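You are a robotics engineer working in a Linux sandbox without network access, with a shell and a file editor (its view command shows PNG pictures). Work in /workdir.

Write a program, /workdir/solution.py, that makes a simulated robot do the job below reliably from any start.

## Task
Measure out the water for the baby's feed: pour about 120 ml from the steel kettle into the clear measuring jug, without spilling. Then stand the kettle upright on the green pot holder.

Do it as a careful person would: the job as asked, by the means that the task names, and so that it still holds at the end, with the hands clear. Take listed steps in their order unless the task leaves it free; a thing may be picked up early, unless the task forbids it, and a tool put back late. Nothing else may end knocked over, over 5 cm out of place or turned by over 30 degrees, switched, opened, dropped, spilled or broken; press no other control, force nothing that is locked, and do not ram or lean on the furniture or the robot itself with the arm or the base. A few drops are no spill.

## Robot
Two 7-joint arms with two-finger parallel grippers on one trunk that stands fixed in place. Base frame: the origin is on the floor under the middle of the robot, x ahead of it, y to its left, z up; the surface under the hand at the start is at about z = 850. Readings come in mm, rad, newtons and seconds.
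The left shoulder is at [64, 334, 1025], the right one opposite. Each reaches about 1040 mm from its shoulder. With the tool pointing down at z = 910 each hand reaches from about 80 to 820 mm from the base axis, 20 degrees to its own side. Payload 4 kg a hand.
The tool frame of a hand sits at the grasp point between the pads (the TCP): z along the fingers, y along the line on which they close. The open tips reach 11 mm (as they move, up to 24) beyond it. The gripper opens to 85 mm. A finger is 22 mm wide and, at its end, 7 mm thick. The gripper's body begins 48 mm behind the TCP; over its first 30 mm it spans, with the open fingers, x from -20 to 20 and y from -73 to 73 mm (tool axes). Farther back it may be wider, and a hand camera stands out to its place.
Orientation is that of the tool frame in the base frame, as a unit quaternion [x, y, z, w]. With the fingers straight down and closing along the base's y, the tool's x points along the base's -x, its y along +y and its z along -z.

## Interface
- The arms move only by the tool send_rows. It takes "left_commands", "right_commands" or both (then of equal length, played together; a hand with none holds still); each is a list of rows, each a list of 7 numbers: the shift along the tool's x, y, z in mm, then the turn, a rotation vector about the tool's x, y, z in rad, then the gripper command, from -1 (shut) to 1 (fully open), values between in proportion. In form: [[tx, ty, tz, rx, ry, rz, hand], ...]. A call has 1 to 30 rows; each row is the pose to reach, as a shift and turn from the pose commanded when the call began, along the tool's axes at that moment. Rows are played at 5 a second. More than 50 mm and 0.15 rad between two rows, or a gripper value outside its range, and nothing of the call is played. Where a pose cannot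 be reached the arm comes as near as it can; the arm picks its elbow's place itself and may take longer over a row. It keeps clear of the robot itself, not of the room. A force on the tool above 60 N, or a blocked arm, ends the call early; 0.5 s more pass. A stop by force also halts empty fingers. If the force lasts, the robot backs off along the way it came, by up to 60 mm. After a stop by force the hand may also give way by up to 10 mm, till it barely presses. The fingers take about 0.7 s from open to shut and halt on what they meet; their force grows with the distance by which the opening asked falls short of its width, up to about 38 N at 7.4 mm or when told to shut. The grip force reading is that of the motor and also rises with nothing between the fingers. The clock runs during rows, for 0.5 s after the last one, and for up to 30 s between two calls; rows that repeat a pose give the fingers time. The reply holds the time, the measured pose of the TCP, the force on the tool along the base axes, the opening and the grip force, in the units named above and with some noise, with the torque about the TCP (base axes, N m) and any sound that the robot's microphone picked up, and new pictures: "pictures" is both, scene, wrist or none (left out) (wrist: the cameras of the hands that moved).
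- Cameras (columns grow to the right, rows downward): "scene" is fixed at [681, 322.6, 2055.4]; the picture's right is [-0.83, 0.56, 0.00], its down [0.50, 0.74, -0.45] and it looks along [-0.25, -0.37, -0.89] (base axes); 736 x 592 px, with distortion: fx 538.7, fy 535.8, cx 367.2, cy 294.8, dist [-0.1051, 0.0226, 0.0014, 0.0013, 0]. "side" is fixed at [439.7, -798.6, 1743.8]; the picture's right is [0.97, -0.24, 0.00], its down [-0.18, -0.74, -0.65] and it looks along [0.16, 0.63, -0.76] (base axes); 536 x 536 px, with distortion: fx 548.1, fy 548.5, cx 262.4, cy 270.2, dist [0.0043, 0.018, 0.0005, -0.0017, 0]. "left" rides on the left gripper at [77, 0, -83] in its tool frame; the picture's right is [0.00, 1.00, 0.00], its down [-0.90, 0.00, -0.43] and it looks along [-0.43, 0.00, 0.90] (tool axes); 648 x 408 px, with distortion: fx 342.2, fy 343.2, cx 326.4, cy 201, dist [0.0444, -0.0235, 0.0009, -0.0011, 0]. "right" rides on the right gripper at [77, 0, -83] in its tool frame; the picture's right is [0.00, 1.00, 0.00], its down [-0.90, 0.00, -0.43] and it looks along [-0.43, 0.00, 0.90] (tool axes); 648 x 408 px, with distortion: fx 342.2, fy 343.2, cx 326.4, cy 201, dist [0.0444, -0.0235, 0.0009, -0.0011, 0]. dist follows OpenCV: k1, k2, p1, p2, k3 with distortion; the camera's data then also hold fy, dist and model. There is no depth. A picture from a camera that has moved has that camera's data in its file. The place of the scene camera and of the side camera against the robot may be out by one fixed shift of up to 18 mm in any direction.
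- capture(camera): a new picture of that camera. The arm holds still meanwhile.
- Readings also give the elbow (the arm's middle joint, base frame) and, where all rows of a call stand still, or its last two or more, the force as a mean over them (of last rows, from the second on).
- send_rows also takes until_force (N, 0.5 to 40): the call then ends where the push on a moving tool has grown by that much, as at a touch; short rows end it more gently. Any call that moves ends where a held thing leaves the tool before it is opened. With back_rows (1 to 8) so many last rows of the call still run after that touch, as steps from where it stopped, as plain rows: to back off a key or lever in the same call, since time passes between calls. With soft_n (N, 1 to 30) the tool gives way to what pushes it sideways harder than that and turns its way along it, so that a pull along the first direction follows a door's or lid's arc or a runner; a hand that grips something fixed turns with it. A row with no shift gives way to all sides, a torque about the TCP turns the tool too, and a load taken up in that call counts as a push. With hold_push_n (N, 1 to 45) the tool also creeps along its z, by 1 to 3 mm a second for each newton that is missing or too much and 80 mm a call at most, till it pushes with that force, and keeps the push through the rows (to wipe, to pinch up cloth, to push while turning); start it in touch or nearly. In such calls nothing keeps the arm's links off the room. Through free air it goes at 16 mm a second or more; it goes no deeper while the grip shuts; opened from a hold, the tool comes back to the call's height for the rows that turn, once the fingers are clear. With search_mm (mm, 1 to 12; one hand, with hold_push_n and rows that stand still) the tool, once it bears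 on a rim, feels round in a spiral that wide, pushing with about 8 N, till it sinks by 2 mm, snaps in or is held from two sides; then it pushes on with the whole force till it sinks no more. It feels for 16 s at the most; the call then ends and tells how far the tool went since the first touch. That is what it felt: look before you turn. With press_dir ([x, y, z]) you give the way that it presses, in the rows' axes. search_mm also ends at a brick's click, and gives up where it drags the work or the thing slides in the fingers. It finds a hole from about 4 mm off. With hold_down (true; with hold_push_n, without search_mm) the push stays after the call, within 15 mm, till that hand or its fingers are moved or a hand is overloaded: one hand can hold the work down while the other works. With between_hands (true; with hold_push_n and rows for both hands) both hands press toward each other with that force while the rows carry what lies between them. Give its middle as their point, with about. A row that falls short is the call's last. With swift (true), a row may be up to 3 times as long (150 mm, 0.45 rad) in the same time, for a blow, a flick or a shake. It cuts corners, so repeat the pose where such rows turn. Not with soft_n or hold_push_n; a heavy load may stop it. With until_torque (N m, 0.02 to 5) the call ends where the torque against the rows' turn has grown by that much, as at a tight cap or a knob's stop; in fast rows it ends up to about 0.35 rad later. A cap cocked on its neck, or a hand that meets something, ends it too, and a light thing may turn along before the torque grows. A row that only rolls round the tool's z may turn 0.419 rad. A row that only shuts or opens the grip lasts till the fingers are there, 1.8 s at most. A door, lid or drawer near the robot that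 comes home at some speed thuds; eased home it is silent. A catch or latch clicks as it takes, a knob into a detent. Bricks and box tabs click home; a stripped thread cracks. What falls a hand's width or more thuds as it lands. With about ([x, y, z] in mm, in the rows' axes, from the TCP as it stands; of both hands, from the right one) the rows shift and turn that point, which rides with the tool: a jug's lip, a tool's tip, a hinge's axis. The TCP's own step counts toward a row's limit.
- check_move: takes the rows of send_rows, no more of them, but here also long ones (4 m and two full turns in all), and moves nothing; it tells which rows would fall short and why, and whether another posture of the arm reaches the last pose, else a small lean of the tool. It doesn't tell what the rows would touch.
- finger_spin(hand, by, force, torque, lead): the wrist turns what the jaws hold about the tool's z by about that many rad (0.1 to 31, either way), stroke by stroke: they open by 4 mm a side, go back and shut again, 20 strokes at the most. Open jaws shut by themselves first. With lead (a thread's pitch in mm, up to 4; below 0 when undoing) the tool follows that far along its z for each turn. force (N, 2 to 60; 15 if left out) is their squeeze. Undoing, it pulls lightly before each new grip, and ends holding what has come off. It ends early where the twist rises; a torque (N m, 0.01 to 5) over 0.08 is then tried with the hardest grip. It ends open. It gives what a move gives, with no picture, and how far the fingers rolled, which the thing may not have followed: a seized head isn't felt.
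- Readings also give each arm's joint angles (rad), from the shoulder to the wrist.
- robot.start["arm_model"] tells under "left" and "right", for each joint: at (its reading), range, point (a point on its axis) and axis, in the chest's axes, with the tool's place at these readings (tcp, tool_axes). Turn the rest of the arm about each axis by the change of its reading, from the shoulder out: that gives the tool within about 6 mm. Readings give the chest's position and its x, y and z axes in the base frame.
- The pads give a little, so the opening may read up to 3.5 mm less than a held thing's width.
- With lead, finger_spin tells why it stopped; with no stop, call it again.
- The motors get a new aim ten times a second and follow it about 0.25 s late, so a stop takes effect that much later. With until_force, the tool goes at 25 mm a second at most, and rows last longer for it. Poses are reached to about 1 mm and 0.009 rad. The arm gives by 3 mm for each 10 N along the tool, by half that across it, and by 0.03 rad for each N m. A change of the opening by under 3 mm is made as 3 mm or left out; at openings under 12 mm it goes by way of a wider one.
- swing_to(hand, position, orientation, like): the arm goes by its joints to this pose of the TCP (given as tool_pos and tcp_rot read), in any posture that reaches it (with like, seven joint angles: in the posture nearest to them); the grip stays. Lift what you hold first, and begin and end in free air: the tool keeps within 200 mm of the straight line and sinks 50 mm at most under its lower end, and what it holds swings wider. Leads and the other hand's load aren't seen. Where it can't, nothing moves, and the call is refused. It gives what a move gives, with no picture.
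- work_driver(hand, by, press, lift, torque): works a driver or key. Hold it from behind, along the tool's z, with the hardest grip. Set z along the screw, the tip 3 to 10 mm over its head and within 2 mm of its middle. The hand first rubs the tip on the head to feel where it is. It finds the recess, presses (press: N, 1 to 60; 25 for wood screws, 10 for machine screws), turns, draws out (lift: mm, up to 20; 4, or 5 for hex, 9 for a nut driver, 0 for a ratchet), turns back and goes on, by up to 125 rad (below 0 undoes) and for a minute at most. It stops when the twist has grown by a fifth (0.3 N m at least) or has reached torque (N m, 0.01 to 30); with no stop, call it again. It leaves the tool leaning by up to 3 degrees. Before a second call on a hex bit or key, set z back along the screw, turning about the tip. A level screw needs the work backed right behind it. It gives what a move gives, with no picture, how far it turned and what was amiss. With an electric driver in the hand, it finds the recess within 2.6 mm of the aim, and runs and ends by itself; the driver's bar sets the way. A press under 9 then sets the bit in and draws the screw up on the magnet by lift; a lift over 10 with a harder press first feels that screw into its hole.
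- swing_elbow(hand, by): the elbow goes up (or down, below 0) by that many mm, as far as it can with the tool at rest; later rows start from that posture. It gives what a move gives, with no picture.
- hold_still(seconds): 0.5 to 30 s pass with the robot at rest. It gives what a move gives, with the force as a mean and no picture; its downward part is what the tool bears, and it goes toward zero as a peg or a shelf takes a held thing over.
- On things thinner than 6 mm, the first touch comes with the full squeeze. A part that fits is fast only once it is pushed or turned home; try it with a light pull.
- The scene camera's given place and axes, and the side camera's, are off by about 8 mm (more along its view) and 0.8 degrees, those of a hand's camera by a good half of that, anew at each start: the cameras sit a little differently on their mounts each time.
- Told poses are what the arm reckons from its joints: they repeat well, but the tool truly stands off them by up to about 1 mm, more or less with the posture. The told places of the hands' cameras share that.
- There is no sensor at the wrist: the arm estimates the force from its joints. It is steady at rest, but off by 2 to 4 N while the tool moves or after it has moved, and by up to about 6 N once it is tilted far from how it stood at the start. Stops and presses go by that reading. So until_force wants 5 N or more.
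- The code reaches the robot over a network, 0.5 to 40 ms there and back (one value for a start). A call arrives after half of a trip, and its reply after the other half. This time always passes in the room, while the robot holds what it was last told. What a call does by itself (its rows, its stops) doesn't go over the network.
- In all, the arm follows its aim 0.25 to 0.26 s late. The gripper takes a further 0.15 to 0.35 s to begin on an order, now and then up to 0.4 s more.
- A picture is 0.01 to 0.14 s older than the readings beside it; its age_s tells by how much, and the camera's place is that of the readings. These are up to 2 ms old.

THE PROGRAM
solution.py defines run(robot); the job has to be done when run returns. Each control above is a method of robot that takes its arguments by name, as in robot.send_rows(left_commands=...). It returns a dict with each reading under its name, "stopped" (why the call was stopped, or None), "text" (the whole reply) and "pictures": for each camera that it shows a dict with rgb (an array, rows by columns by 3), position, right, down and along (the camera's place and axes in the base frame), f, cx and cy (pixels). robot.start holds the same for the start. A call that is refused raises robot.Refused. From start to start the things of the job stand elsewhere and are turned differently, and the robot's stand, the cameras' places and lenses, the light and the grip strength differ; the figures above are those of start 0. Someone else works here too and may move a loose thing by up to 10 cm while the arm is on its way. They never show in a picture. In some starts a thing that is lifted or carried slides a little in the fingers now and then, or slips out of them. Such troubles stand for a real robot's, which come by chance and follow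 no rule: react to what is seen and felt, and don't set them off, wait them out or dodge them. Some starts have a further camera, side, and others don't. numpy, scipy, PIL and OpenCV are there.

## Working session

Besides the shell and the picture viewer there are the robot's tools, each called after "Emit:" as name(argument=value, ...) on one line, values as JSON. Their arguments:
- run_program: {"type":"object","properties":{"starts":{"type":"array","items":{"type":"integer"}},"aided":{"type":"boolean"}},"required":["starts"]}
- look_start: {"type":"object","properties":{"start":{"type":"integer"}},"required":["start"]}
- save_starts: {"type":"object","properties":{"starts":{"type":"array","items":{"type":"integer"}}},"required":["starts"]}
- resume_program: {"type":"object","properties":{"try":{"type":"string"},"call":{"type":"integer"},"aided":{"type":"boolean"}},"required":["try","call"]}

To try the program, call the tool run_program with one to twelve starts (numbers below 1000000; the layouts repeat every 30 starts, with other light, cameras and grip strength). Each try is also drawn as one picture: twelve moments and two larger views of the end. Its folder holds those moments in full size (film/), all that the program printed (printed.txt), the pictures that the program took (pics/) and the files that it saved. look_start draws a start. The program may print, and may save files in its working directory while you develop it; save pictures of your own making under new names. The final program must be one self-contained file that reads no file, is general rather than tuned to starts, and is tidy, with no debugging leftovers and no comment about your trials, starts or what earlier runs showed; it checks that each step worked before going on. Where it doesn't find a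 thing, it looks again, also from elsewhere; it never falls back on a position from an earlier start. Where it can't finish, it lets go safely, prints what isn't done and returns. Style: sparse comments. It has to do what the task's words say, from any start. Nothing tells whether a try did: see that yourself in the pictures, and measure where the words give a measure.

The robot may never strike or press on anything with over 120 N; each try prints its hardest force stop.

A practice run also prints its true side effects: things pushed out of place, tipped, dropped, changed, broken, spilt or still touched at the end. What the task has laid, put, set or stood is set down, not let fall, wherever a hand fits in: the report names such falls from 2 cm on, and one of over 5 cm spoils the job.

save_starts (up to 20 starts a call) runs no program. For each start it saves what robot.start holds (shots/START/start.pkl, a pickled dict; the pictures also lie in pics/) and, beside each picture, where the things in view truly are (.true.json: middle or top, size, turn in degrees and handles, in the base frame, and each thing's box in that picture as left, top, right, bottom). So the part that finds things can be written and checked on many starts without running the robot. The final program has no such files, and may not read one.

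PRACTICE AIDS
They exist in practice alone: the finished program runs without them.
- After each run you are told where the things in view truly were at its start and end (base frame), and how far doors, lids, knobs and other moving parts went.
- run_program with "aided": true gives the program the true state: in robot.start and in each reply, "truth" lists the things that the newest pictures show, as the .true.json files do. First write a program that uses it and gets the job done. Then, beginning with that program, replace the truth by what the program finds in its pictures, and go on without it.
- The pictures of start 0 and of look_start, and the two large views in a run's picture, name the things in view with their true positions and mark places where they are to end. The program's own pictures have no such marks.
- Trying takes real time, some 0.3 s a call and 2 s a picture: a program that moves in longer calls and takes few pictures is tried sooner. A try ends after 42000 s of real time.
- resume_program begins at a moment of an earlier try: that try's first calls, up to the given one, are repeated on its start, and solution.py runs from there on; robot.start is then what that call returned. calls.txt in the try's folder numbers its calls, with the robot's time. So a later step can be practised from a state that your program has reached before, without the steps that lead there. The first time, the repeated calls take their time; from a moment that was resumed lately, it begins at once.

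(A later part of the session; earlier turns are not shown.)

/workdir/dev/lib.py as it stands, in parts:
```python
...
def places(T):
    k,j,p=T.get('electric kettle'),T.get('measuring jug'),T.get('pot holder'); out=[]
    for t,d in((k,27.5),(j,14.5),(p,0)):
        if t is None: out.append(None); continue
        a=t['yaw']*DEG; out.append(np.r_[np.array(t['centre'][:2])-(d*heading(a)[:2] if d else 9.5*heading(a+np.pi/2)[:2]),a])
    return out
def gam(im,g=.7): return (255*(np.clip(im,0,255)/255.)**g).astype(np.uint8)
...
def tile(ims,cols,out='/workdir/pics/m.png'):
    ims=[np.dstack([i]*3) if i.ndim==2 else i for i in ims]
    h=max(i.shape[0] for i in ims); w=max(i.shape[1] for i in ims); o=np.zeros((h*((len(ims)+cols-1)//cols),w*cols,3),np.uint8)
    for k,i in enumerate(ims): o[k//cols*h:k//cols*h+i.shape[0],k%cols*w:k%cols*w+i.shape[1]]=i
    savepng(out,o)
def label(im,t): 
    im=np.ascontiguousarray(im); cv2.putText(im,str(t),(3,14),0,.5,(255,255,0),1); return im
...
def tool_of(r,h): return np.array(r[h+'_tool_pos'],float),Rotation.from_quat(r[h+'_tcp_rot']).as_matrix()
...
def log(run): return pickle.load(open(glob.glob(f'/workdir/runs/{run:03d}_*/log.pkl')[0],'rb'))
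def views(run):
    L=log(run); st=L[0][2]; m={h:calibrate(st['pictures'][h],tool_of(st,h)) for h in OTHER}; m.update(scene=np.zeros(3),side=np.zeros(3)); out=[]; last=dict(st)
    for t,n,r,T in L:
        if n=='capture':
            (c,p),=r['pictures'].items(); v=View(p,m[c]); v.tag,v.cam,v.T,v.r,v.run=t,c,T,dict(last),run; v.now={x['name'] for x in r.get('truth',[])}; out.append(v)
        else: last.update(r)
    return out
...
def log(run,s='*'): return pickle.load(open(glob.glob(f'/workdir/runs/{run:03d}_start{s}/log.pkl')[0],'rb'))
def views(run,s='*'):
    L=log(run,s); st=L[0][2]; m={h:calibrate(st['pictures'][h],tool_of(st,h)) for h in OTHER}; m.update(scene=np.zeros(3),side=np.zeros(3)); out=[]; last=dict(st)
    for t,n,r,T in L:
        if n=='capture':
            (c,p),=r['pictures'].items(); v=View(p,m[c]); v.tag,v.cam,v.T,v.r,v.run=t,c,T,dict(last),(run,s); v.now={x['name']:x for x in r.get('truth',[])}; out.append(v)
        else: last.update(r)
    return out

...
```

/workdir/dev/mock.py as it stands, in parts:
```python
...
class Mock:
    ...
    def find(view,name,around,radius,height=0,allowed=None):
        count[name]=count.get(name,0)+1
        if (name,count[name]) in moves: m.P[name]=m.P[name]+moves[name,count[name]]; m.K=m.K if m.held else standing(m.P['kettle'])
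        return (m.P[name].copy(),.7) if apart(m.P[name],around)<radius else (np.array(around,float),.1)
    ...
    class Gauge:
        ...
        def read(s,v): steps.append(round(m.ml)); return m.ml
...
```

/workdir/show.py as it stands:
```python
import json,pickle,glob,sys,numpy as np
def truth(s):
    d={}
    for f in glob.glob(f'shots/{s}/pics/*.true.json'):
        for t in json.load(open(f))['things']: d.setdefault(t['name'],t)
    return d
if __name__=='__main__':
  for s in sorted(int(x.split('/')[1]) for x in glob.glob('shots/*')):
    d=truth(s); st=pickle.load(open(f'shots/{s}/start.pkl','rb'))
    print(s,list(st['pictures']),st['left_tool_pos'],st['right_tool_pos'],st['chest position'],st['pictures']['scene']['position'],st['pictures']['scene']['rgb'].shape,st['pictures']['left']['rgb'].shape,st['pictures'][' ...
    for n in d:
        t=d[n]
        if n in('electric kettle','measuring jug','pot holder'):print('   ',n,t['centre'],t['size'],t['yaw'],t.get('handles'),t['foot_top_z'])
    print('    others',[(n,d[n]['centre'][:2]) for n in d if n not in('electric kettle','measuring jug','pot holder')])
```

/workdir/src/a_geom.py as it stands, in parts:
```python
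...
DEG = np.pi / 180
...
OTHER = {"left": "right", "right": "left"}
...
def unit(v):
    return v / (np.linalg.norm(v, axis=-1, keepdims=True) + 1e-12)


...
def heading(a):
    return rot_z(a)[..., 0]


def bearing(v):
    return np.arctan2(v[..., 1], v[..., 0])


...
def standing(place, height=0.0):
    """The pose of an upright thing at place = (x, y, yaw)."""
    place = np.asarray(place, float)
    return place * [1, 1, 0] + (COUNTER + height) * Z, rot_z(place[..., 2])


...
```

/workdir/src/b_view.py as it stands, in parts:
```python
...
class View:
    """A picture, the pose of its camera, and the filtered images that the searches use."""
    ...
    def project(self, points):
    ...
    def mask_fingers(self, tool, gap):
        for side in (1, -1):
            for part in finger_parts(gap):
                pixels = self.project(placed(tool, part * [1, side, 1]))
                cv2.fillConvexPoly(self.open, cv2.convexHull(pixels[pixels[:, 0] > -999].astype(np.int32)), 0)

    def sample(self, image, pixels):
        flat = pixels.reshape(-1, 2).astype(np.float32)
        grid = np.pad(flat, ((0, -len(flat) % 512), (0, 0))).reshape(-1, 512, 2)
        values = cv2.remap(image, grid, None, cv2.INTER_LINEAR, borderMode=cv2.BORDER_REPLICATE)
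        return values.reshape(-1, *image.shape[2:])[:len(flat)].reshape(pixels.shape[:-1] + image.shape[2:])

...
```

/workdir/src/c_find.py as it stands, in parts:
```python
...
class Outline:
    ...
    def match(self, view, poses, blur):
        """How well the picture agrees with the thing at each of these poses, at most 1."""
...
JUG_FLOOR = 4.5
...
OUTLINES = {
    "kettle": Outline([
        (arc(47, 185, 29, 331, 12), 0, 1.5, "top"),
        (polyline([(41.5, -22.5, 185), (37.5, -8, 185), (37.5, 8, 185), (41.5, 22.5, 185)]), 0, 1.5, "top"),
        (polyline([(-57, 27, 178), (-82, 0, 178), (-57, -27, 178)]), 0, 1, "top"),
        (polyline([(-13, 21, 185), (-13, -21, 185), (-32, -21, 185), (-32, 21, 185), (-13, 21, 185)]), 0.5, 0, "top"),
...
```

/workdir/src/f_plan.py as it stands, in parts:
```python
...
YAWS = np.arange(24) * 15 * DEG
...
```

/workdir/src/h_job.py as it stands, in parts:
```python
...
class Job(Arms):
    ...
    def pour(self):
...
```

```bash
cd /workdir; for s in 31 36 38 43 46 52 57; do echo "-- $s"; grep -E 'READ' runs/021_start$s/printed.txt | awk '{printf "%s@%s ", $4, $7}'; echo; grep -E 'speckle' runs/021_start$s/printed.txt | awk '{printf "%s ", $4}'; echo;  grep -E 'MOVED|Trouble|STOP|REFUSED|SWING' runs/021_start$s/printed.txt | cut -c1-170 | grep -v 'push on\|touch' | head; grep -E 'find locate.*jug' runs/021_start$s/printed.txt | awk '{printf "%s ", $6}'; echo; done
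```

```text
-- 31
13@61.1 26@63.3 117@65.5 117@-0.0 
0.039 0.039 0.040 0.039 0.038 0.037 0.039 0.038 0.038 0.040 0.038 0.041 0.041 0.040 0.041 0.039 0.039 0.038 0.101 
220.7 #171 STOP send_rows stopped in row 16 (right hand): the force on the tool changed by as much as was asked; the commanded pose now lies on the row's line, as far alo
223.0 #173 STOP send_rows stopped in row 4 (right hand): the force on the tool changed by as much as was asked; the commanded pose now lies on the row's line, as far alon
225.5 #175 STOP send_rows stopped in row 4 (right hand): the force on the tool changed by as much as was asked; the commanded pose now lies on the row's line, as far alon
227.9 #177 STOP send_rows stopped in row 4 (right hand): the force on the tool changed by as much as was asked; the commanded pose now lies on the row's line, as far alon
297.7 #226 STOP send_rows stopped in row 16 (left hand): the force on the tool changed by as much as was asked; the commanded pose now lies on the row's line, as far alon
300.1 #228 STOP send_rows stopped in row 4 (left hand): the force on the tool changed by as much as was asked; the commanded pose now lies on the row's line, as far along
302.6 #230 STOP send_rows stopped in row 4 (left hand): the force on the tool changed by as much as was asked; the commanded pose now lies on the row's line, as far along
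305.0 #232 STOP send_rows stopped in row 4 (left hand): the force on the tool changed by as much as was asked; the commanded pose now lies on the row's line, as far along
0.70 0.72 0.81 
-- 36
0@59.9 133@62.4 0@1.2 
0.029 0.029 0.029 0.030 0.030 0.032 0.030 0.030 0.034 0.031 0.032 0.030 0.032 0.032 0.032 0.031 0.030 0.031 0.033 0.032 0.055 
85.8 #38 MOVED electric kettle [853.0, -172.0, 946.0] -24.0 [703.0, -184.0, 946.0] 73.0 send_rows
275.3 #197 STOP send_rows stopped in row 14 (left hand): the force on the tool changed by as much as was asked; the commanded pose now lies on the row's line, as far alon
277.7 #199 STOP send_rows stopped in row 4 (left hand): the force on the tool changed by as much as was asked; the commanded pose now lies on the row's line, as far along
280.1 #201 STOP send_rows stopped in row 4 (left hand): the force on the tool changed by as much as was asked; the commanded pose now lies on the row's line, as far along
282.4 #203 STOP send_rows stopped in row 4 (left hand): the force on the tool changed by as much as was asked; the commanded pose now lies on the row's line, as far along
0.78 0.73 0.44 
-- 38
0@61.0 0@63.6 53@66.1 86@67.5 117@68.5 117@0.0 
0.016 0.016 0.016 0.016 0.017 0.020 0.022 0.015 0.021 0.025 0.024 0.026 0.024 0.024 0.026 0.026 0.025 0.024 0.059 
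234.1 #180 STOP send_rows stopped in row 15 (right hand): the force on the tool changed by as much as was asked; the commanded pose now lies on the row's line, as far alo
236.3 #182 STOP send_rows stopped in row 3 (right hand): the force on the tool changed by as much as was asked; the commanded pose now lies on the row's line, as far alon
238.6 #184 STOP send_rows stopped in row 3 (right hand): the force on the tool changed by as much as was asked; the commanded pose now lies on the row's line, as far alon
240.9 #186 STOP send_rows stopped in row 3 (right hand): the force on the tool changed by as much as was asked; the commanded pose now lies on the row's line, as far alon
260.9 #195 MOVED mug [270.0, -1070.0, 897.0] 110.0 [140.0, -1050.0, 897.0] 60.0 swing_to
323.9 #238 STOP send_rows stopped in row 16 (left hand): the force on the tool changed by as much as was asked; the commanded pose now lies on the row's line, as far alon
326.3 #240 STOP send_rows stopped in row 4 (left hand): the force on the tool changed by as much as was asked; the commanded pose now lies on the row's line, as far along
328.6 #242 STOP send_rows stopped in row 4 (left hand): the force on the tool changed by as much as was asked; the commanded pose now lies on the row's line, as far along
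330.9 #244 STOP send_rows stopped in row 3 (left hand): the force on the tool changed by as much as was asked; the commanded pose now lies on the row's line, as far along
0.71 0.72 0.55 
-- 43
0@62.1 0@65.3 75@67.9 97@68.6 100@68.3 115@69.2 115@0.0 
0.026 0.026 0.025 0.027 0.027 0.028 0.027 0.027 0.026 0.026 0.026 0.026 0.026 0.028 0.027 0.026 0.027 0.026 0.027 0.026 0.054 
253.6 #194 REFUSED swing_to it found no way there; nothing moved
253.6 #194   SWING right it found no way there; nothing moved
274.0 #210 STOP send_rows stopped in row 17 (right hand): the force on the tool changed by as much as was asked; the commanded pose now lies on the row's line, as far alo
276.5 #212 STOP send_rows stopped in row 4 (right hand): the force on the tool changed by as much as was asked; the commanded pose now lies on the row's line, as far alon
279.0 #214 STOP send_rows stopped in row 4 (right hand): the force on the tool changed by as much as was asked; the commanded pose now lies on the row's line, as far alon
281.5 #216 STOP send_rows stopped in row 4 (right hand): the force on the tool changed by as much as was asked; the commanded pose now lies on the row's line, as far alon
0.76 0.75 0.59 
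-- 46
0@63.2 18@65.7 73@67.8 100@69.1 113@69.5 124@69.6 122@-0.0 
0.027 0.027 0.027 0.025 0.026 0.027 0.025 0.027 0.029 0.028 0.026 0.024 0.027 0.024 0.026 0.028 0.026 0.024 0.025 0.026 0.079 
254.7 #201 STOP send_rows stopped in row 14 (right hand): the force on the tool changed by as much as was asked; the commanded pose now lies on the row's line, as far alo
257.2 #203 STOP send_rows stopped in row 4 (right hand): the force on the tool changed by as much as was asked; the commanded pose now lies on the row's line, as far alon
259.7 #205 STOP send_rows stopped in row 4 (right hand): the force on the tool changed by as much as was asked; the commanded pose now lies on the row's line, as far alon
262.1 #207 STOP send_rows stopped in row 4 (right hand): the force on the tool changed by as much as was asked; the commanded pose now lies on the row's line, as far alon
0.60 0.55 0.83 
-- 52
33@60.2 26@62.0 71@64.6 117@66.3 120@0.0 
0.008 0.008 0.009 0.008 0.009 0.009 0.008 0.010 0.012 0.012 0.012 0.013 0.012 0.011 0.012 0.012 0.013 0.013 0.066 
Trouble: there is no place to stand the kettle.
Trouble: there is no place to stand the kettle.
Trouble: there is no place to stand the kettle.
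Trouble: there is no place to stand the kettle.
Trouble: there is no place to stand the kettle.
Trouble: there is no place to stand the kettle.
Trouble: there is no place to stand the kettle.
Trouble: there is no place to stand the kettle.
Trouble: there is no place to stand the kettle.
Trouble: there is no place to stand the kettle.
0.84 0.84 0.75 
-- 57
0@67.5 66@70.0 91@71.1 113@72.1 120@71.9 119@0.1 
0.013 0.013 0.013 0.013 0.013 0.013 0.014 0.014 0.013 0.014 0.013 0.013 0.013 0.014 0.014 0.013 0.014 0.013 0.013 0.012 0.013 0.014 0.091 
256.9 #209 MOVED pot holder [487.0, 286.0, 856.0] -12.0 [490.0, 295.0, 856.0] -12.0 send_rows
256.9 #209 STOP send_rows stopped in row 15 (right hand): the force on the tool changed by as much as was asked; the commanded pose now lies on the row's line, as far alo
259.3 #211 STOP send_rows stopped in row 4 (right hand): the force on the tool changed by as much as was asked; the commanded pose now lies on the row's line, as far alon
0.89 0.90 0.43 0.43 
```

```bash
cd /workdir; sed -n '/> pour/,$p' runs/021_start36/printed.txt | cut -c1-190 | grep -v speckle | head -90
```

```text
140.8 #67 > pour
152.3 #72   travel pour left 30 ('0.4', [1.31, 0]) 0.2s
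158.0 #74   travel pour right 180 ('0.3', None) 0.0s
159.5 #76   find locate 648 0.44 jug [609.  88.] 24 err [-0.  0. -2.] 0.4s
159.5 #78   track 0.74 tilt 1.2 gap 31.2 seen rot [0 1 0] lip [4 1 6] foot [1 0 5] | true rot [-1 1 1] lip [ 2 -3 -1] foot [-1 -4 -2] grip [-2. -3. -3.] 1.3s
159.5 #78 > seek_flow right
165.8 #83   track 0.72 tilt 20.0 gap 31.2 seen rot [-2 1 0] lip [ 0 1 -1] foot [-2 -4 -3] | true rot [-1 0 1] lip [ 0 -2 -6] foot [-1 -2 -7] grip [-4. -3. -6.] 1.3s
168.8 #87   track 0.68 tilt 24.0 gap 31.2 seen rot [0 0 3] lip [ 2 -3 -1] foot [ 3 -1 0] | true rot [-1 0 2] lip [ 2 -4 -5] foot [ 1 -4 -6] grip [-4. -3. -6.] 1.4s
172.0 #91   track 0.69 tilt 28.0 gap 31.2 seen rot [0 0 1] lip [ 2 -1 -3] foot [ 2 0 -3] | true rot [0 0 1] lip [ 1 -3 -7] foot [ 0 -2 -7] grip [-4. -3. -6.] 1.3s
174.8 #95   track 0.63 tilt 32.0 gap 31.2 seen rot [ 0 -4 3] lip [ 5 -4 -5] foot [13 0 7] | true rot [0 0 1] lip [ 2 -4 -6] foot [ 1 -1 -7] grip [-4. -3. -6.] 1.2s
177.7 #99   track 0.69 tilt 40.1 gap 31.2 seen rot [ 0 5 -1] lip [-4 3 2] foot [-11  1 -12] | true rot [ 0 5 -1] lip [-4 1 0] foot [-12 -2 -14] grip [-12.  -7. -13.] 1.3s
180.6 #103   track 0.65 tilt 39.5 gap 31.2 seen rot [ 0 1 -1] lip [0 1 1] foot [-1 1 -1] | true rot [0 0 0] lip [-1 -2 -2] foot [-1 -1 -3] grip [-4. -6. -1.] 1.3s
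183.4 #107   track 0.64 tilt 42.2 gap 30.4 seen rot [ 0 1 -1] lip [0 0 0] foot [-1 1 -2] | true rot [1 0 0] lip [ 0 -2 -2] foot [-1 -1 -3] grip [-4. -6. -1.] 1.2s
186.1 #111   track 0.66 tilt 42.9 gap 28.3 seen rot [ 0 1 -1] lip [ 0 3 -1] foot [ 0 2 -3] | true rot [-1 0 0] lip [ 0 -1 -5] foot [ 0 -4 -5] grip [-4. -6. -1.] 1.3s
188.9 #115   track 0.67 tilt 45.8 gap 27.6 seen rot [-1 0 1] lip [ 0 0 -1] foot [ 0 -2 -2] | true rot [-1 1 0] lip [ 0 -1 -3] foot [-1 -3 -4] grip [-4. -6. -1.] 1.3s
191.8 #119   track 0.69 tilt 47.2 gap 26.4 seen rot [-1 1 -2] lip [0 4 1] foot [-2 0 -3] | true rot [-1 1 0] lip [ 0 0 -2] foot [-1 -3 -4] grip [-4. -6. -1.] 1.3s
194.5 #123   track 0.67 tilt 48.3 gap 25.2 seen rot [-1 0 -1] lip [ 2 3 -3] foot [ 1 -1 -4] | true rot [-1 0 0] lip [ 1 0 -4] foot [ 0 -4 -5] grip [-4. -6. -1.] 1.4s
197.4 #127   track 0.72 tilt 47.3 gap 23.1 seen rot [-2 0 -1] lip [ 2 6 -4] foot [ 2 -1 -5] | true rot [-1 0 -1] lip [ 3 3 -6] foot [ 3 -3 -6] grip [-4. -6. -1.] 1.3s
200.2 #131   track 0.71 tilt 49.3 gap 22.4 seen rot [0 0 0] lip [1 0 0] foot [0 1 0] | true rot [0 0 1] lip [ 0 -3 -2] foot [ 1 -2 -1] grip [-2. -4.  4.] 1.3s
203.1 #135   track 0.68 tilt 51.4 gap 21.6 seen rot [0 1 1] lip [-1 -2 2] foot [-2 0 -1] | true rot [0 0 1] lip [ 0 -4 -1] foot [ 0 -4 -1] grip [-2. -4.  4.] 1.4s
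205.9 #139   track 0.66 tilt 55.4 gap 21.6 seen rot [0 1 0] lip [ 0 -1 2] foot [-1 -1 -1] | true rot [0 0 1] lip [ 0 -4 0] foot [ 0 -3 -1] grip [-2. -4.  4.] 1.3s
208.6 #143   track 0.65 tilt 57.9 gap 21.6 seen rot [0 1 1] lip [-1 -2 2] foot [-2 0 -2] | true rot [0 0 0] lip [-1 -3 -1] foot [-1 -3 -2] grip [-2. -4.  4.] 1.3s
211.1 #147   track 0.63 tilt 57.5 gap 21.2 seen rot [ 0 -2 1] lip [ 5 -1 -6] foot [6 0 0] | true rot [ 0 -2 0] lip [ 5 -2 -8] foot [ 6 -3 0] grip [-2. -4.  4.] 1.3s
213.8 #151   track 0.64 tilt 61.9 gap 21.2 seen rot [ 0 0 -1] lip [1 2 0] foot [1 0 0] | true rot [-1 0 -1] lip [ 1 0 -2] foot [ 1 -3 -1] grip [-2. -6.  5.] 1.4s
216.4 #155   track 0.63 tilt 64.4 gap 21.2 seen rot [ 0 0 -1] lip [0 2 0] foot [ 0 1 -1] | true rot [ 0 0 -1] lip [ 1 0 -2] foot [ 1 -2 -1] grip [-2. -6.  5.] 1.4s
219.1 #157 > sip right
222.5 #160   READ 0 ml at 59.9
222.5 #162   track 0.64 tilt 59.9 gap 21.2 seen rot [ 0 0 -1] lip [1 3 0] foot [1 2 1] | true rot [ 0 0 -1] lip [ 0 0 -2] foot [ 0 -1 -1] grip [-2. -6.  5.] 1.3s
232.0 #167   READ 133 ml at 62.4
243.0 #174   READ 0 ml at 1.2
243.0 #174 > put_on_holder
248.7 #176   travel rest right 1 ('0.0', None) 0.1s
248.7 #178   track 0.75 tilt 1.2 gap 30.0 seen rot [3 4 2] lip [ 8 -12 18] foot [-5 0 13] | true rot [3 5 3] lip [ 6 -16 12] foot [-9 -3 6] grip [-2. -6.  5.] 0.8s
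258.3 #182   travel put_on_holder left 59 ('0.0', [562.98, 323.23, 1.05]) 0.3s
261.2 #183   travel put_on_holder right 135 ('1.2', None) 0.1s
262.7 #185   find locate 648 0.92 holder [568. 316.] -3 err [ 1. -5.  0.] 0.1s
264.4 #187   find locate 648 0.91 holder [567. 316.] 177 err [ 1. -5. -0.] 0.1s
264.4 #187 > land 12.0
264.4 #190   track 0.67 tilt 1.9 gap 31.2 seen rot [ 1 -1 -2] lip [-1 5 0] foot [1 4 1] | true rot [1 1 0] lip [-2 -1 -6] foot [-4 1 -6] grip [-4. -4.  2.] 1.3s
268.2 #194   track 0.60 tilt 0.0 gap 31.2 seen rot [ 1 1 -2] lip [-3 4 -3] foot [-4 3 -4] | true rot [1 1 0] lip [-2 -2 -5] foot [-4 2 -6] grip [-4. -4.  2.] 1.3s
270.6 #196   find locate 648 0.54 holder [568. 316.] 87 err [ 1. -5. -0.] 0.1s
271.9 #197   weigh 13.1 foot 37
275.3 #197 STOP send_rows stopped in row 14 (left hand): the force on the tool changed by as much as was asked; the commanded pose now lies on the row's line, as far along as t
276.4 #199   weigh 9.6 foot 15
277.7 #199 STOP send_rows stopped in row 4 (left hand): the force on the tool changed by as much as was asked; the commanded pose now lies on the row's line, as far along as th
278.8 #201   weigh 11.1 foot 15
280.1 #201 STOP send_rows stopped in row 4 (left hand): the force on the tool changed by as much as was asked; the commanded pose now lies on the row's line, as far along as th
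281.2 #203   weigh 9.9 foot 15
282.4 #203 STOP send_rows stopped in row 4 (left hand): the force on the tool changed by as much as was asked; the commanded pose now lies on the row's line, as far along as th
283.6 #205   weigh 9.7 foot 15
294.2 #209   travel rest right 1 ('0.0', None) 0.0s
294.2 #209 > search kettle 12.0
296.9 #210   travel search left 318 ('0.0', None) 0.1s
296.9 #211   find locate 648 0.43 kettle [570. 316.] 57 err [ 1.  1. -5.] 1.0s
296.9 #212   find locate 648 0.44 holder [570. 325.] -94 err [ 1.  4. -1.] 0.1s
299.6 #214   find locate 648 0.44 holder [570. 326.] 176 err [ 1.  4. -1.] 0.1s
310.5 #218   travel rest left 1 ('0.0', None) 0.1s
Poured about 133 ml.
310.5 #218 calls 219 cpu 74
```

```bash
cd /workdir; export OMP_NUM_THREADS=1; cat >> dev/lib.py <<'E'
def pviews(run,s):
    """the gauge's views: before, last of seek, sips, final"""
    d=glob.glob(f'/workdir/runs/{run:03d}_start{s}')[0]; L=pickle.load(open(d+'/log.pkl','rb')); out=[]; last={}
    for i,(t,n,r,T) in enumerate(L):
        if n!='capture': last.update(r); continue
        (c,p),=r['pictures'].items()
        if c in OTHER and (t=='pour/locate' or t.endswith('watch')):
            p=dict(p); p['rgb']=cv2.imdecode(np.frombuffer(p['rgb'],np.uint8),1); v=View(p,r['job']['corr'][c]); v.mask_fingers(tool_of(last,c),last[c+'_finger_gap'])
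            v.tag,v.i,v.T,v.jug,v.clock=t,i,T,r['job']['places'].get('jug'),last['clock']
            if t=='pour/locate': out=[]
            out.append(v)
    return out
E
cat > /tmp/a.py <<'E'
exec(open('/workdir/dev/lib.py').read())
ims=[]
for s in (31,36,38,43):
    V=pviews(21,s); jug=V[-1].jug; seek=[v for v in V if 'seek' in v.tag]; W=[V[0],seek[-1]]+[v for v in V if 'sip' in v.tag]+[V[-1]]
    W=W[:2]+W[2:-1][-4:]+W[-1:]
    uv=V[0].project(standing(jug)[0]+62*heading(YAWS)); lo=uv.min(0).astype(int)-[4,14]; hi=uv.max(0).astype(int)+4
    row=[label(cv2.resize(gam(v.rgb[max(lo[1],0):hi[1],max(lo[0],0):hi[0]]),(250,220),interpolation=cv2.INTER_CUBIC),f'{s} {v.i} {v.tag[5:9]}') for v in W]
    ims+=row+[np.zeros((5,5,3),np.uint8)]*(7-len(row))
tile(ims,7)
E
python3 /tmp/a.py
```

```text
(no output)
```

View /workdir/pics/m.png

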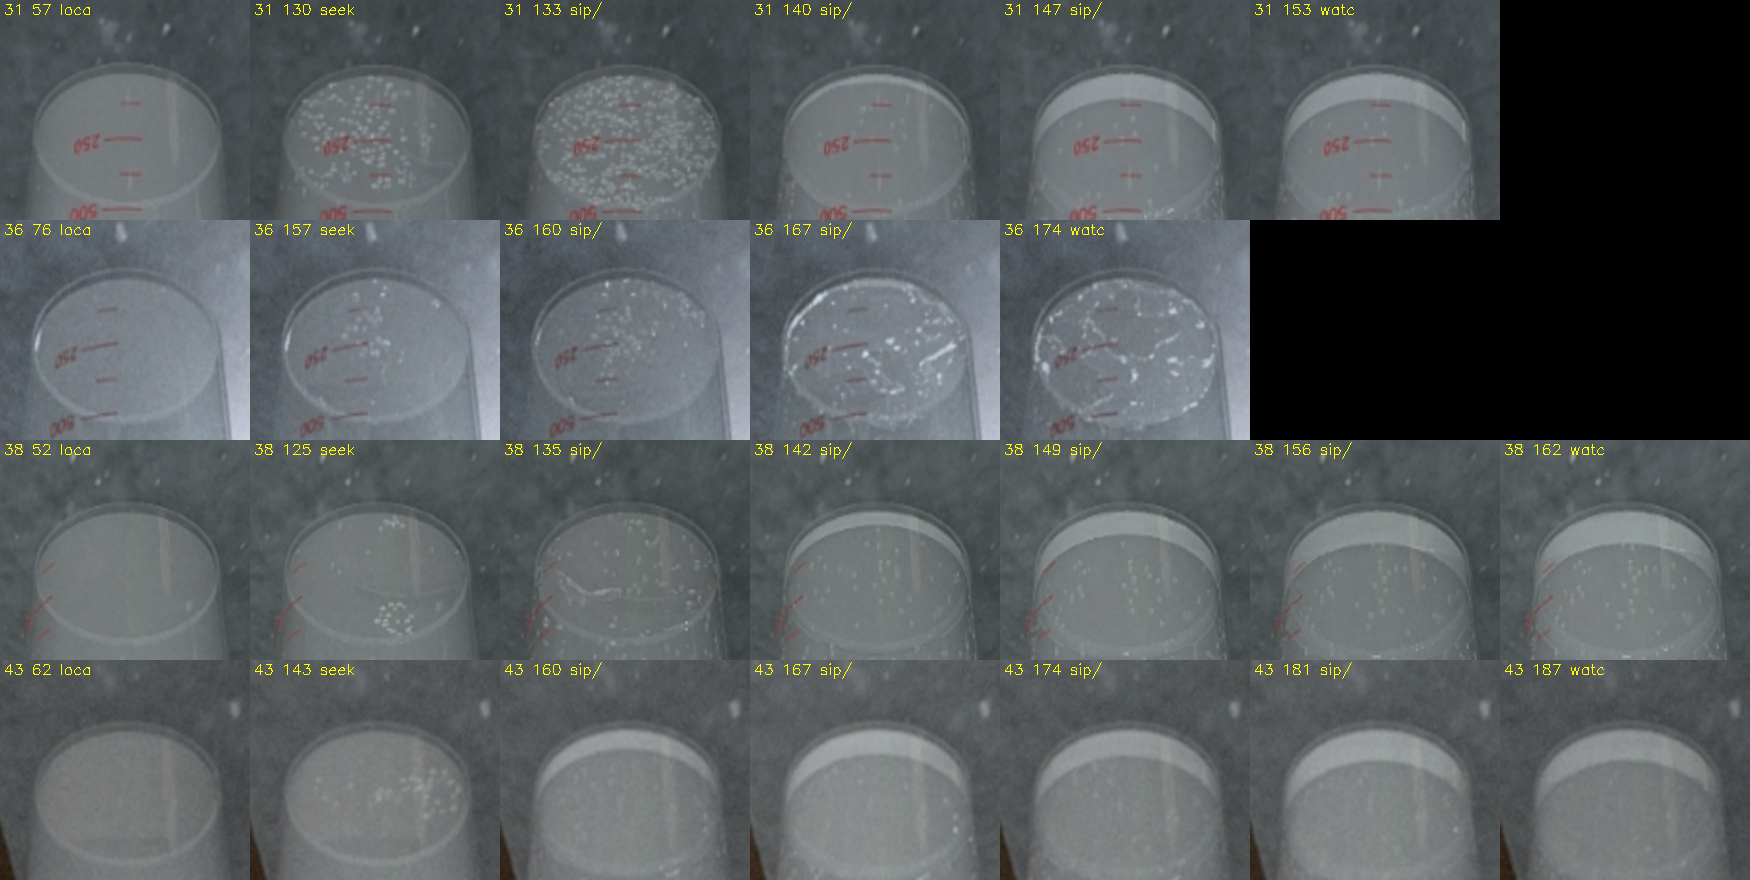

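```bash
cd /workdir; export OMP_NUM_THREADS=1; cat > /tmp/a.py <<'E'
exec(open('/workdir/dev/lib.py').read())
S={}
for s in (31,36,38,43,46,52,57):
    V=pviews(21,s); jug=V[-1].jug; seek=[v for v in V if 'seek' in v.tag]; W=[V[0],seek[-1]]+[v for v in V if 'sip' in v.tag]+[V[-1]]
    S[s]=(jug,[(v.picture,v.eye,v.axes,v.i) for v in W])
for s in (0,2,7,15,21,26):
    L=log(20,s); print(s,[ (i,t) for i,(t,n,r,T) in enumerate(L) if n=='capture' and list(r['pictures'])[0] in OTHER][-45:])
    break
pickle.dump(S,open('/tmp/pours.pkl','wb'))
E
python3 /tmp/a.py; ls -la /tmp/*.pkl; ls dev
```

```text
0 [(11, 'holder'), (14, 'jug'), (16, 'kettle'), (19, 'hover'), (21, 'pre'), (28, 'left'), (32, 'hover'), (34, 'pre'), (41, 'lifted'), (45, 'watch'), (49, 'empty'), (52, 'dry'), (54, 'seek'), (56, 'seek'), (58, 'seek'), (61, 'seek'), (64, 'seek'), (66, 'seek'), (68, 'seek'), (70, 'seek'), (72, 'seek'), (74, 'seek'), (76, 'seek'), (78, 'seek'), (81, 'seek'), (83, 'seek'), (85, 'seek'), (87, 'seek'), (89, 'seek'), (91, 'seek'), (93, 'seek'), (98, 'sip'), (103, 'sip'), (108, 'sip'), (116, 'poured'), (117, 'own_poured'), (127, 'above'), (133, 'touch'), (137, 'left'), (138, 'end')]
-rw-r--r-- 1 agent agent 41278386 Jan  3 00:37 /tmp/pours.pkl
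aid.py
base.py
creep.py
e1.py
e2.py
kin0.py
lib.py
mock.py
mont.py
rand.py
x1.py
x2.py
x3.py
```

```bash
cd /workdir; export OMP_NUM_THREADS=1; rm /tmp/pours.pkl; cat >> dev/lib.py <<'E'
def pours():
    """(name, jug, [before, dry..., wet...]) as light views, cached"""
    import os
    out=[]
    for d in sorted(glob.glob('/workdir/runs/02[0-9]_*')+glob.glob('/workdir/runs/0[3-9][0-9]_*')):
        run,s=int(d.split('/')[-1][:3]),int(d.split('start')[-1]); f=d+'/pour.pkl'
        if not os.path.exists(d+'/log.pkl'): continue
        if not os.path.exists(f):
            if run==20:
                V=views(20,s,('empty','seek','sip','poured')); jug=places(V[0].T)[1]; jug=find(V[0],'jug',jug,30)[0]
                W=[V[0]]+[v for v in V if v.tag=='seek'][-2:]+[v for v in V if v.tag in('sip','poured')]
            else:
                V=pviews(run,s); seek=[v for v in V if 'seek' in v.tag]
                if not seek: pickle.dump(None,open(f,'wb')); continue
                jug=V[-1].jug; W=[V[0]]+seek[-2:]+[v for v in V[1:] if 'seek' not in v.tag]
            pickle.dump((jug,[({**v.picture,'rgb':cv2.imencode('.png',v.rgb)[1].tobytes()},v.eye,v.axes,v.tag) for v in W]),open(f,'wb'))
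        x=pickle.load(open(f,'rb'))
        if x is None: continue
        W=[]
        for p,e,a,t in x[1]:
            v=View({**p,'rgb':cv2.imdecode(np.frombuffer(p['rgb'],np.uint8),1)}); v.eye,v.axes,v.tag=e,a,t; W.append(v)
        out.append((f'{run}/{s}',x[0],W))
    return out
E
cat > /tmp/a.py <<'E'
exec(open('/workdir/dev/lib.py').read())
ims=[]
for name,jug,W in pours():
    g=Gauge(W[0],jug,0); row=[]
    floor=standing(jug,JUG_FLOOR)[0]; dep=np.arange(30,-8,-.3)[:,None,None]
    uv=W[0].project(floor+(46.5+.07*dep)*heading(bearing(W[0].eye-floor)+np.linspace(-65,65,130)*DEG)+dep*Z)
    for v in W[2:][-8:]:
        c=v.sample(v.light-W[0].light,uv); im=np.dstack([np.clip(128+c*350,0,255).astype(np.uint8)]*3)
        p=np.median(c[:,20:110],1); pl=np.zeros((len(p),60,3),np.uint8); pl[:,12]=80
        for i,x in enumerate(p): pl[i,int(np.clip(12+x*110,0,59))]=(0,255,0)
        row.append(label(np.hstack([im,pl]),'%s %.0f'%(name,g.read(v))))
    ims+=row+[np.zeros((5,5,3),np.uint8)]*(8-len(row))
tile(ims,8)
E
python3 /tmp/a.py
```

```text
Traceback (most recent call last):
  File "/tmp/a.py", line 3, in <module>
    for name,jug,W in pours():
                      ~~~~~^^
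  File "<string>", line 147, in pours
IndexError: list index out of range
```

View /workdir/pics/m.png

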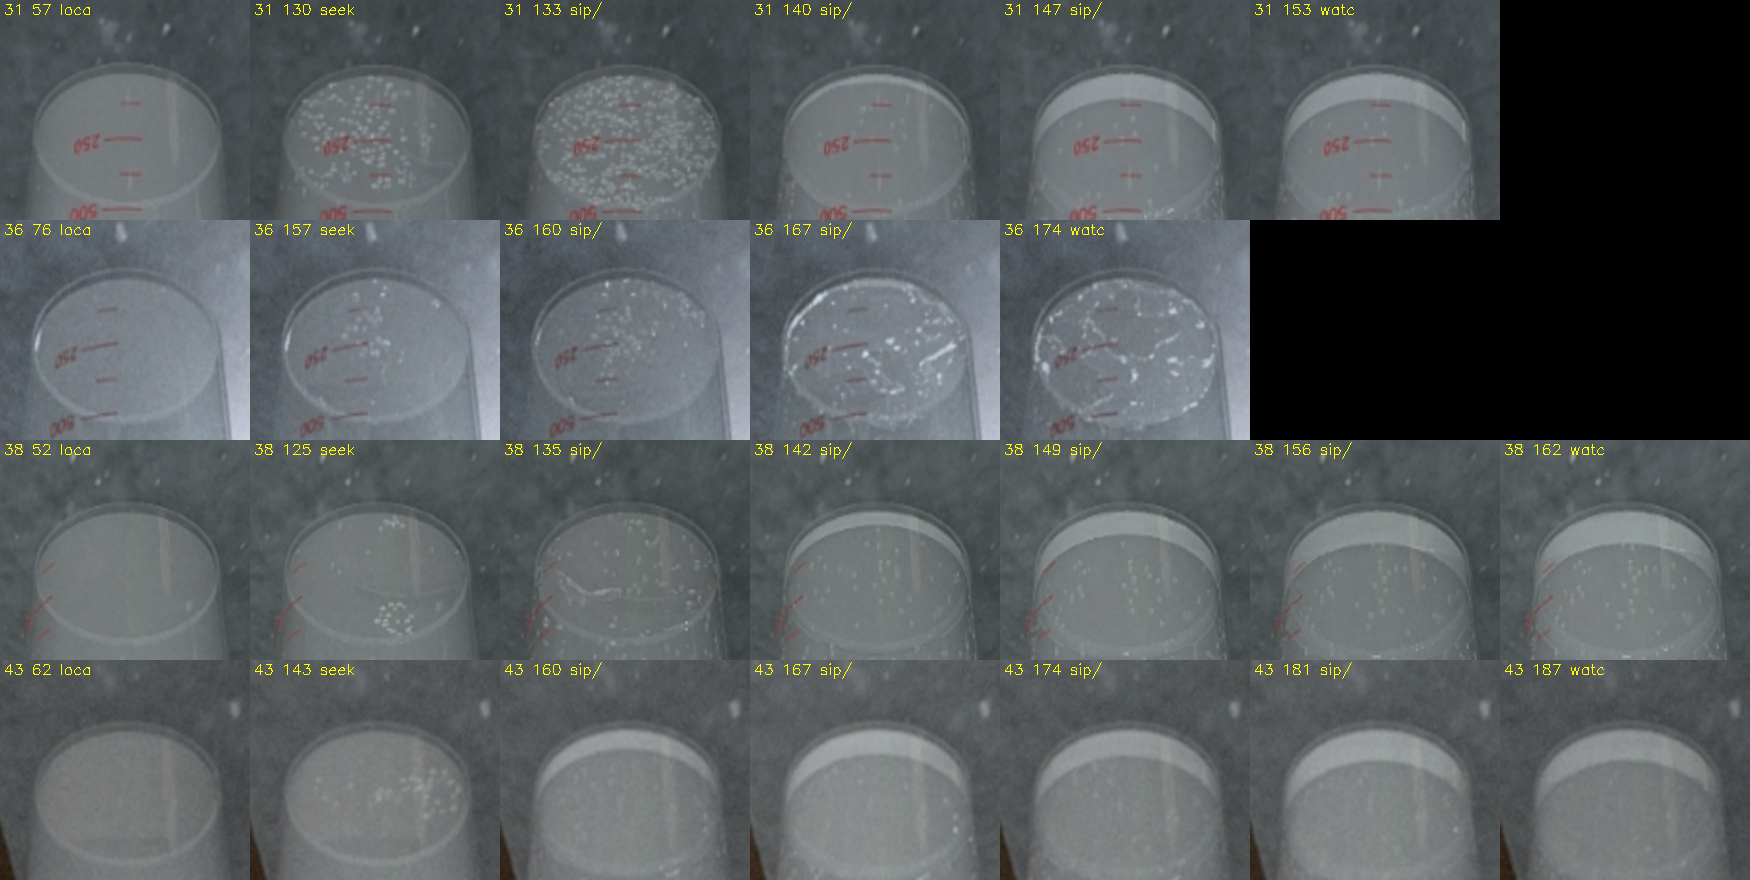

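```bash
cd /workdir; export OMP_NUM_THREADS=1; python3 - <<'E'
s=open('dev/lib.py').read()
s=s.replace("V=views(20,s,('empty','seek','sip','poured')); jug=","V=views(20,s,('empty','seek','sip','poured'))\n                if not V: continue\n                jug=")
open('dev/lib.py','w').write(s)
E
python3 /tmp/a.py && echo ok
```

```text
ok
```

View /workdir/pics/m.png

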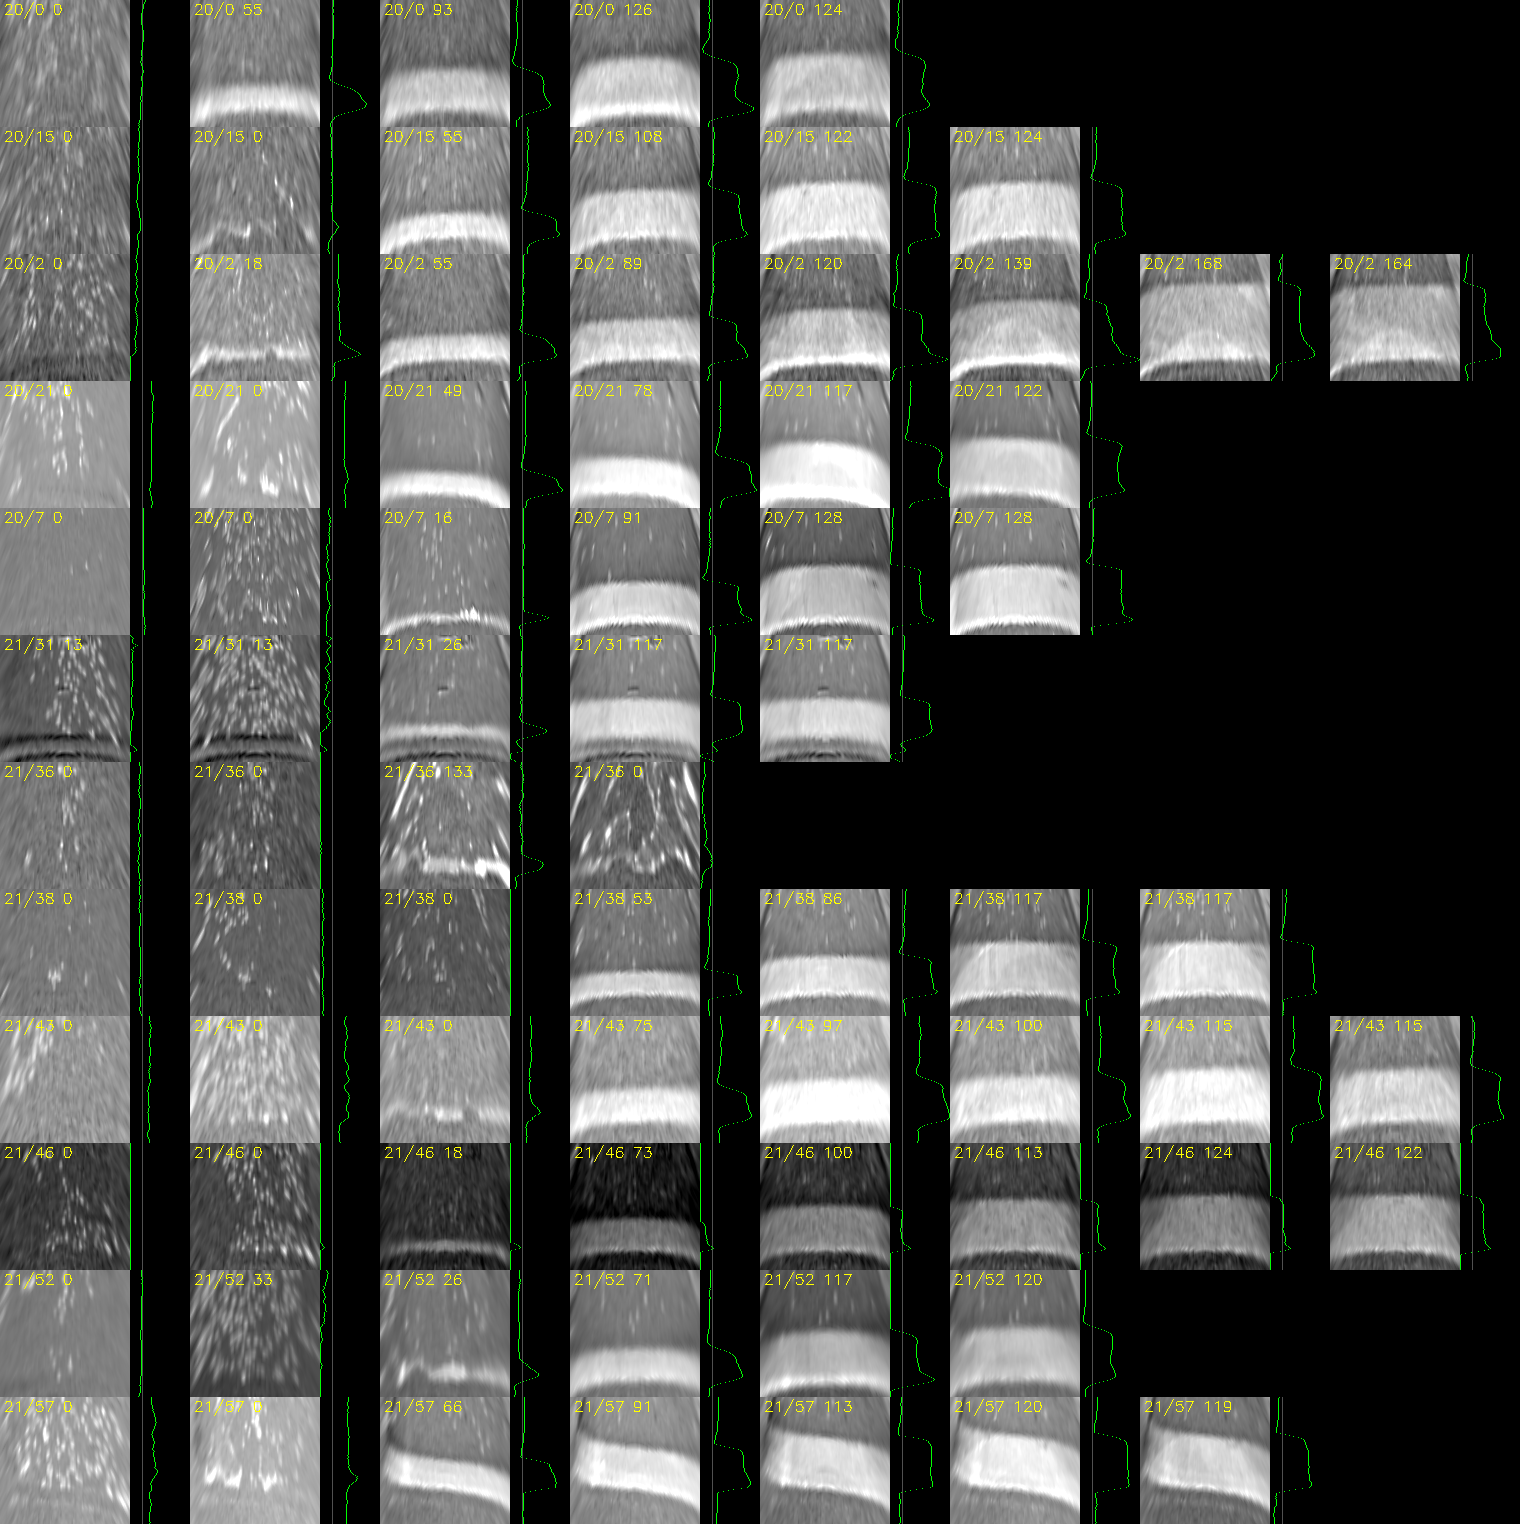

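```bash
cd /workdir; export OMP_NUM_THREADS=1; cat > /tmp/a.py <<'E'
exec(open('/workdir/dev/lib.py').read())
for name,jug,W in pours():
    f=standing(jug)[0]
    print(name,jug.round(1),'dist %.0f el %.0f'%(np.linalg.norm(W[0].eye-f),np.arcsin(unit(W[0].eye-f)[2])/DEG),[ (v.project(f[None])[0]-W[0].project(f[None])[0]).round(1).tolist() for v in (W[1],W[3],W[-1])],(W[-1].eye-W[0].eye).round(1))
E
python3 /tmp/a.py; wc -l dev/*.py; grep -il "spil" runs/*/printed.txt runs/*/calls.txt | head; head -5 runs/021_start31/calls.txt; sed -n '/> pour/,/seek_flow/p' runs/021_start57/printed.txt | cut -c1-150
```

```text
20/0 [ 287.9 -277.6    4.6] dist 327 el 41 [[-0.10000000149011612, 0.10000000149011612], [-0.0, 0.10000000149011612], [-0.10000000149011612, 0.10000000149011612]] [ 0.   0.1 -0. ]
20/15 [ 494.5 -339.4    2.6] dist 329 el 42 [[-0.0, 0.0], [-0.10000000149011612, 0.0], [-0.10000000149011612, 0.0]] [-0.   0.   0.1]
20/2 [623.2 112.7  -1.8] dist 315 el 36 [[0.10000000149011612, 0.0], [-0.0, -0.0], [-0.0, -0.0]] [-0. -0.  0.]
20/21 [469.2  40.6   7.8] dist 334 el 41 [[0.0, 0.0], [0.10000000149011612, 0.0], [0.0, -0.0]] [0. 0. 0.]
20/7 [ 595.2 -181.3   -1.9] dist 330 el 41 [[0.0, 0.0], [-0.0, -0.0], [-0.0, -0.0]] [ 0. -0.  0.]
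21/31 [ 577.1 -142.     3.6] dist 381 el 35 [[-0.20000000298023224, 0.800000011920929], [-0.20000000298023224, 0.699999988079071], [-0.30000001192092896, 0.699999988079071]] [ 0.   0.7 -0.2]
21/36 [608.8  87.9   0.4] dist 371 el 38 [[-0.0, 0.10000000149011612], [0.0, 0.10000000149011612], [0.10000000149011612, -0.0]] [ 0.  -0.1  0.1]
21/38 [620.2  35.4  10.8] dist 385 el 36 [[0.10000000149011612, -0.10000000149011612], [0.0, 0.0], [0.10000000149011612, -0.0]] [-0.1  0.   0. ]
21/43 [ 310.1 -129.6   11.1] dist 377 el 37 [[0.10000000149011612, -0.0], [0.0, 0.0], [-0.10000000149011612, 0.0]] [0.1 0.  0. ]
21/46 [ 428.7 -401.1   28.6] dist 378 el 36 [[0.10000000149011612, -0.0], [-0.20000000298023224, -0.10000000149011612], [-0.20000000298023224, -0.0]] [0.2 0.  0. ]
21/52 [692.5  96.8  10.7] dist 390 el 37 [[-0.10000000149011612, -0.0], [-0.10000000149011612, -0.0], [-0.10000000149011612, -0.0]] [ 0.  -0.1 -0. ]
21/57 [ 442.7 -183.    14.9] dist 375 el 37 [[-0.0, -0.10000000149011612], [0.0, -0.10000000149011612], [-0.0, -0.20000000298023224]] [-0.  -0.1  0.1]
   87 dev/aid.py
  166 dev/base.py
   22 dev/creep.py
   28 dev/e1.py
   25 dev/e2.py
   11 dev/kin0.py
  162 dev/lib.py
   68 dev/mock.py
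   10 dev/mont.py
   14 dev/rand.py
   39 dev/x1.py
   20 dev/x2.py
   24 dev/x3.py
  676 total
1 0.5 s capture
2 0.5 s capture
3 9.8 s swing_to
4 13.0 s swing_to
5 16.2 s swing_to
93.0 #51 > pour
101.0 #55   travel pour right 4 ('2.5', [3.4, 50]) 0.0s
106.2 #57   travel pour left 160 ('0.4', None) 0.0s
107.7 #59   find locate 648 0.43 jug [ 438. -183.] -170 err [ 1.  8. -0.] 0.4s
109.7 #61   find locate 648 0.43 jug [ 443. -183.] 136 err [  5.   7. -54.] 0.5s
109.7 #63   track 0.84 tilt 1.0 gap 27.9 seen rot [1 0 0] lip [ 2 -3 4] foot [2 0 4] | true rot [1 0 0] lip [ 2 -1 -3] foot [ 2 0 -3] grip [-0. -6. -3
109.7 #63 > seek_flow left
```

```bash
cd /workdir; export OMP_NUM_THREADS=1; cat > /tmp/a.py <<'E'
exec(open('/workdir/dev/lib.py').read())
ims=[]
for s,idx in ((55,(144,154)),(57,(59,)),(36,(76,)),(38,(52,)),(46,(None,))):
    L=log(21,s); last={}
    for i,(t,n,r,T) in enumerate(L):
        if n!='capture': last.update(r); continue
        if t=='pour/locate' and (i in idx or idx==(None,)):
            (c,p),=r['pictures'].items(); v=View(p,r['job']['corr'][c]); v.mask_fingers(tool_of(last,c),last[c+'_finger_gap'])
            j=places(T)[1]; m=OUTLINES['jug'].match(v,standing(j[None]),.9)[0]
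            ims.append(label(gam(v.rgb),f'{s} {i} {m:.2f}'))
tile(ims,3)
E
python3 /tmp/a.py
```

```text
(no output)
```

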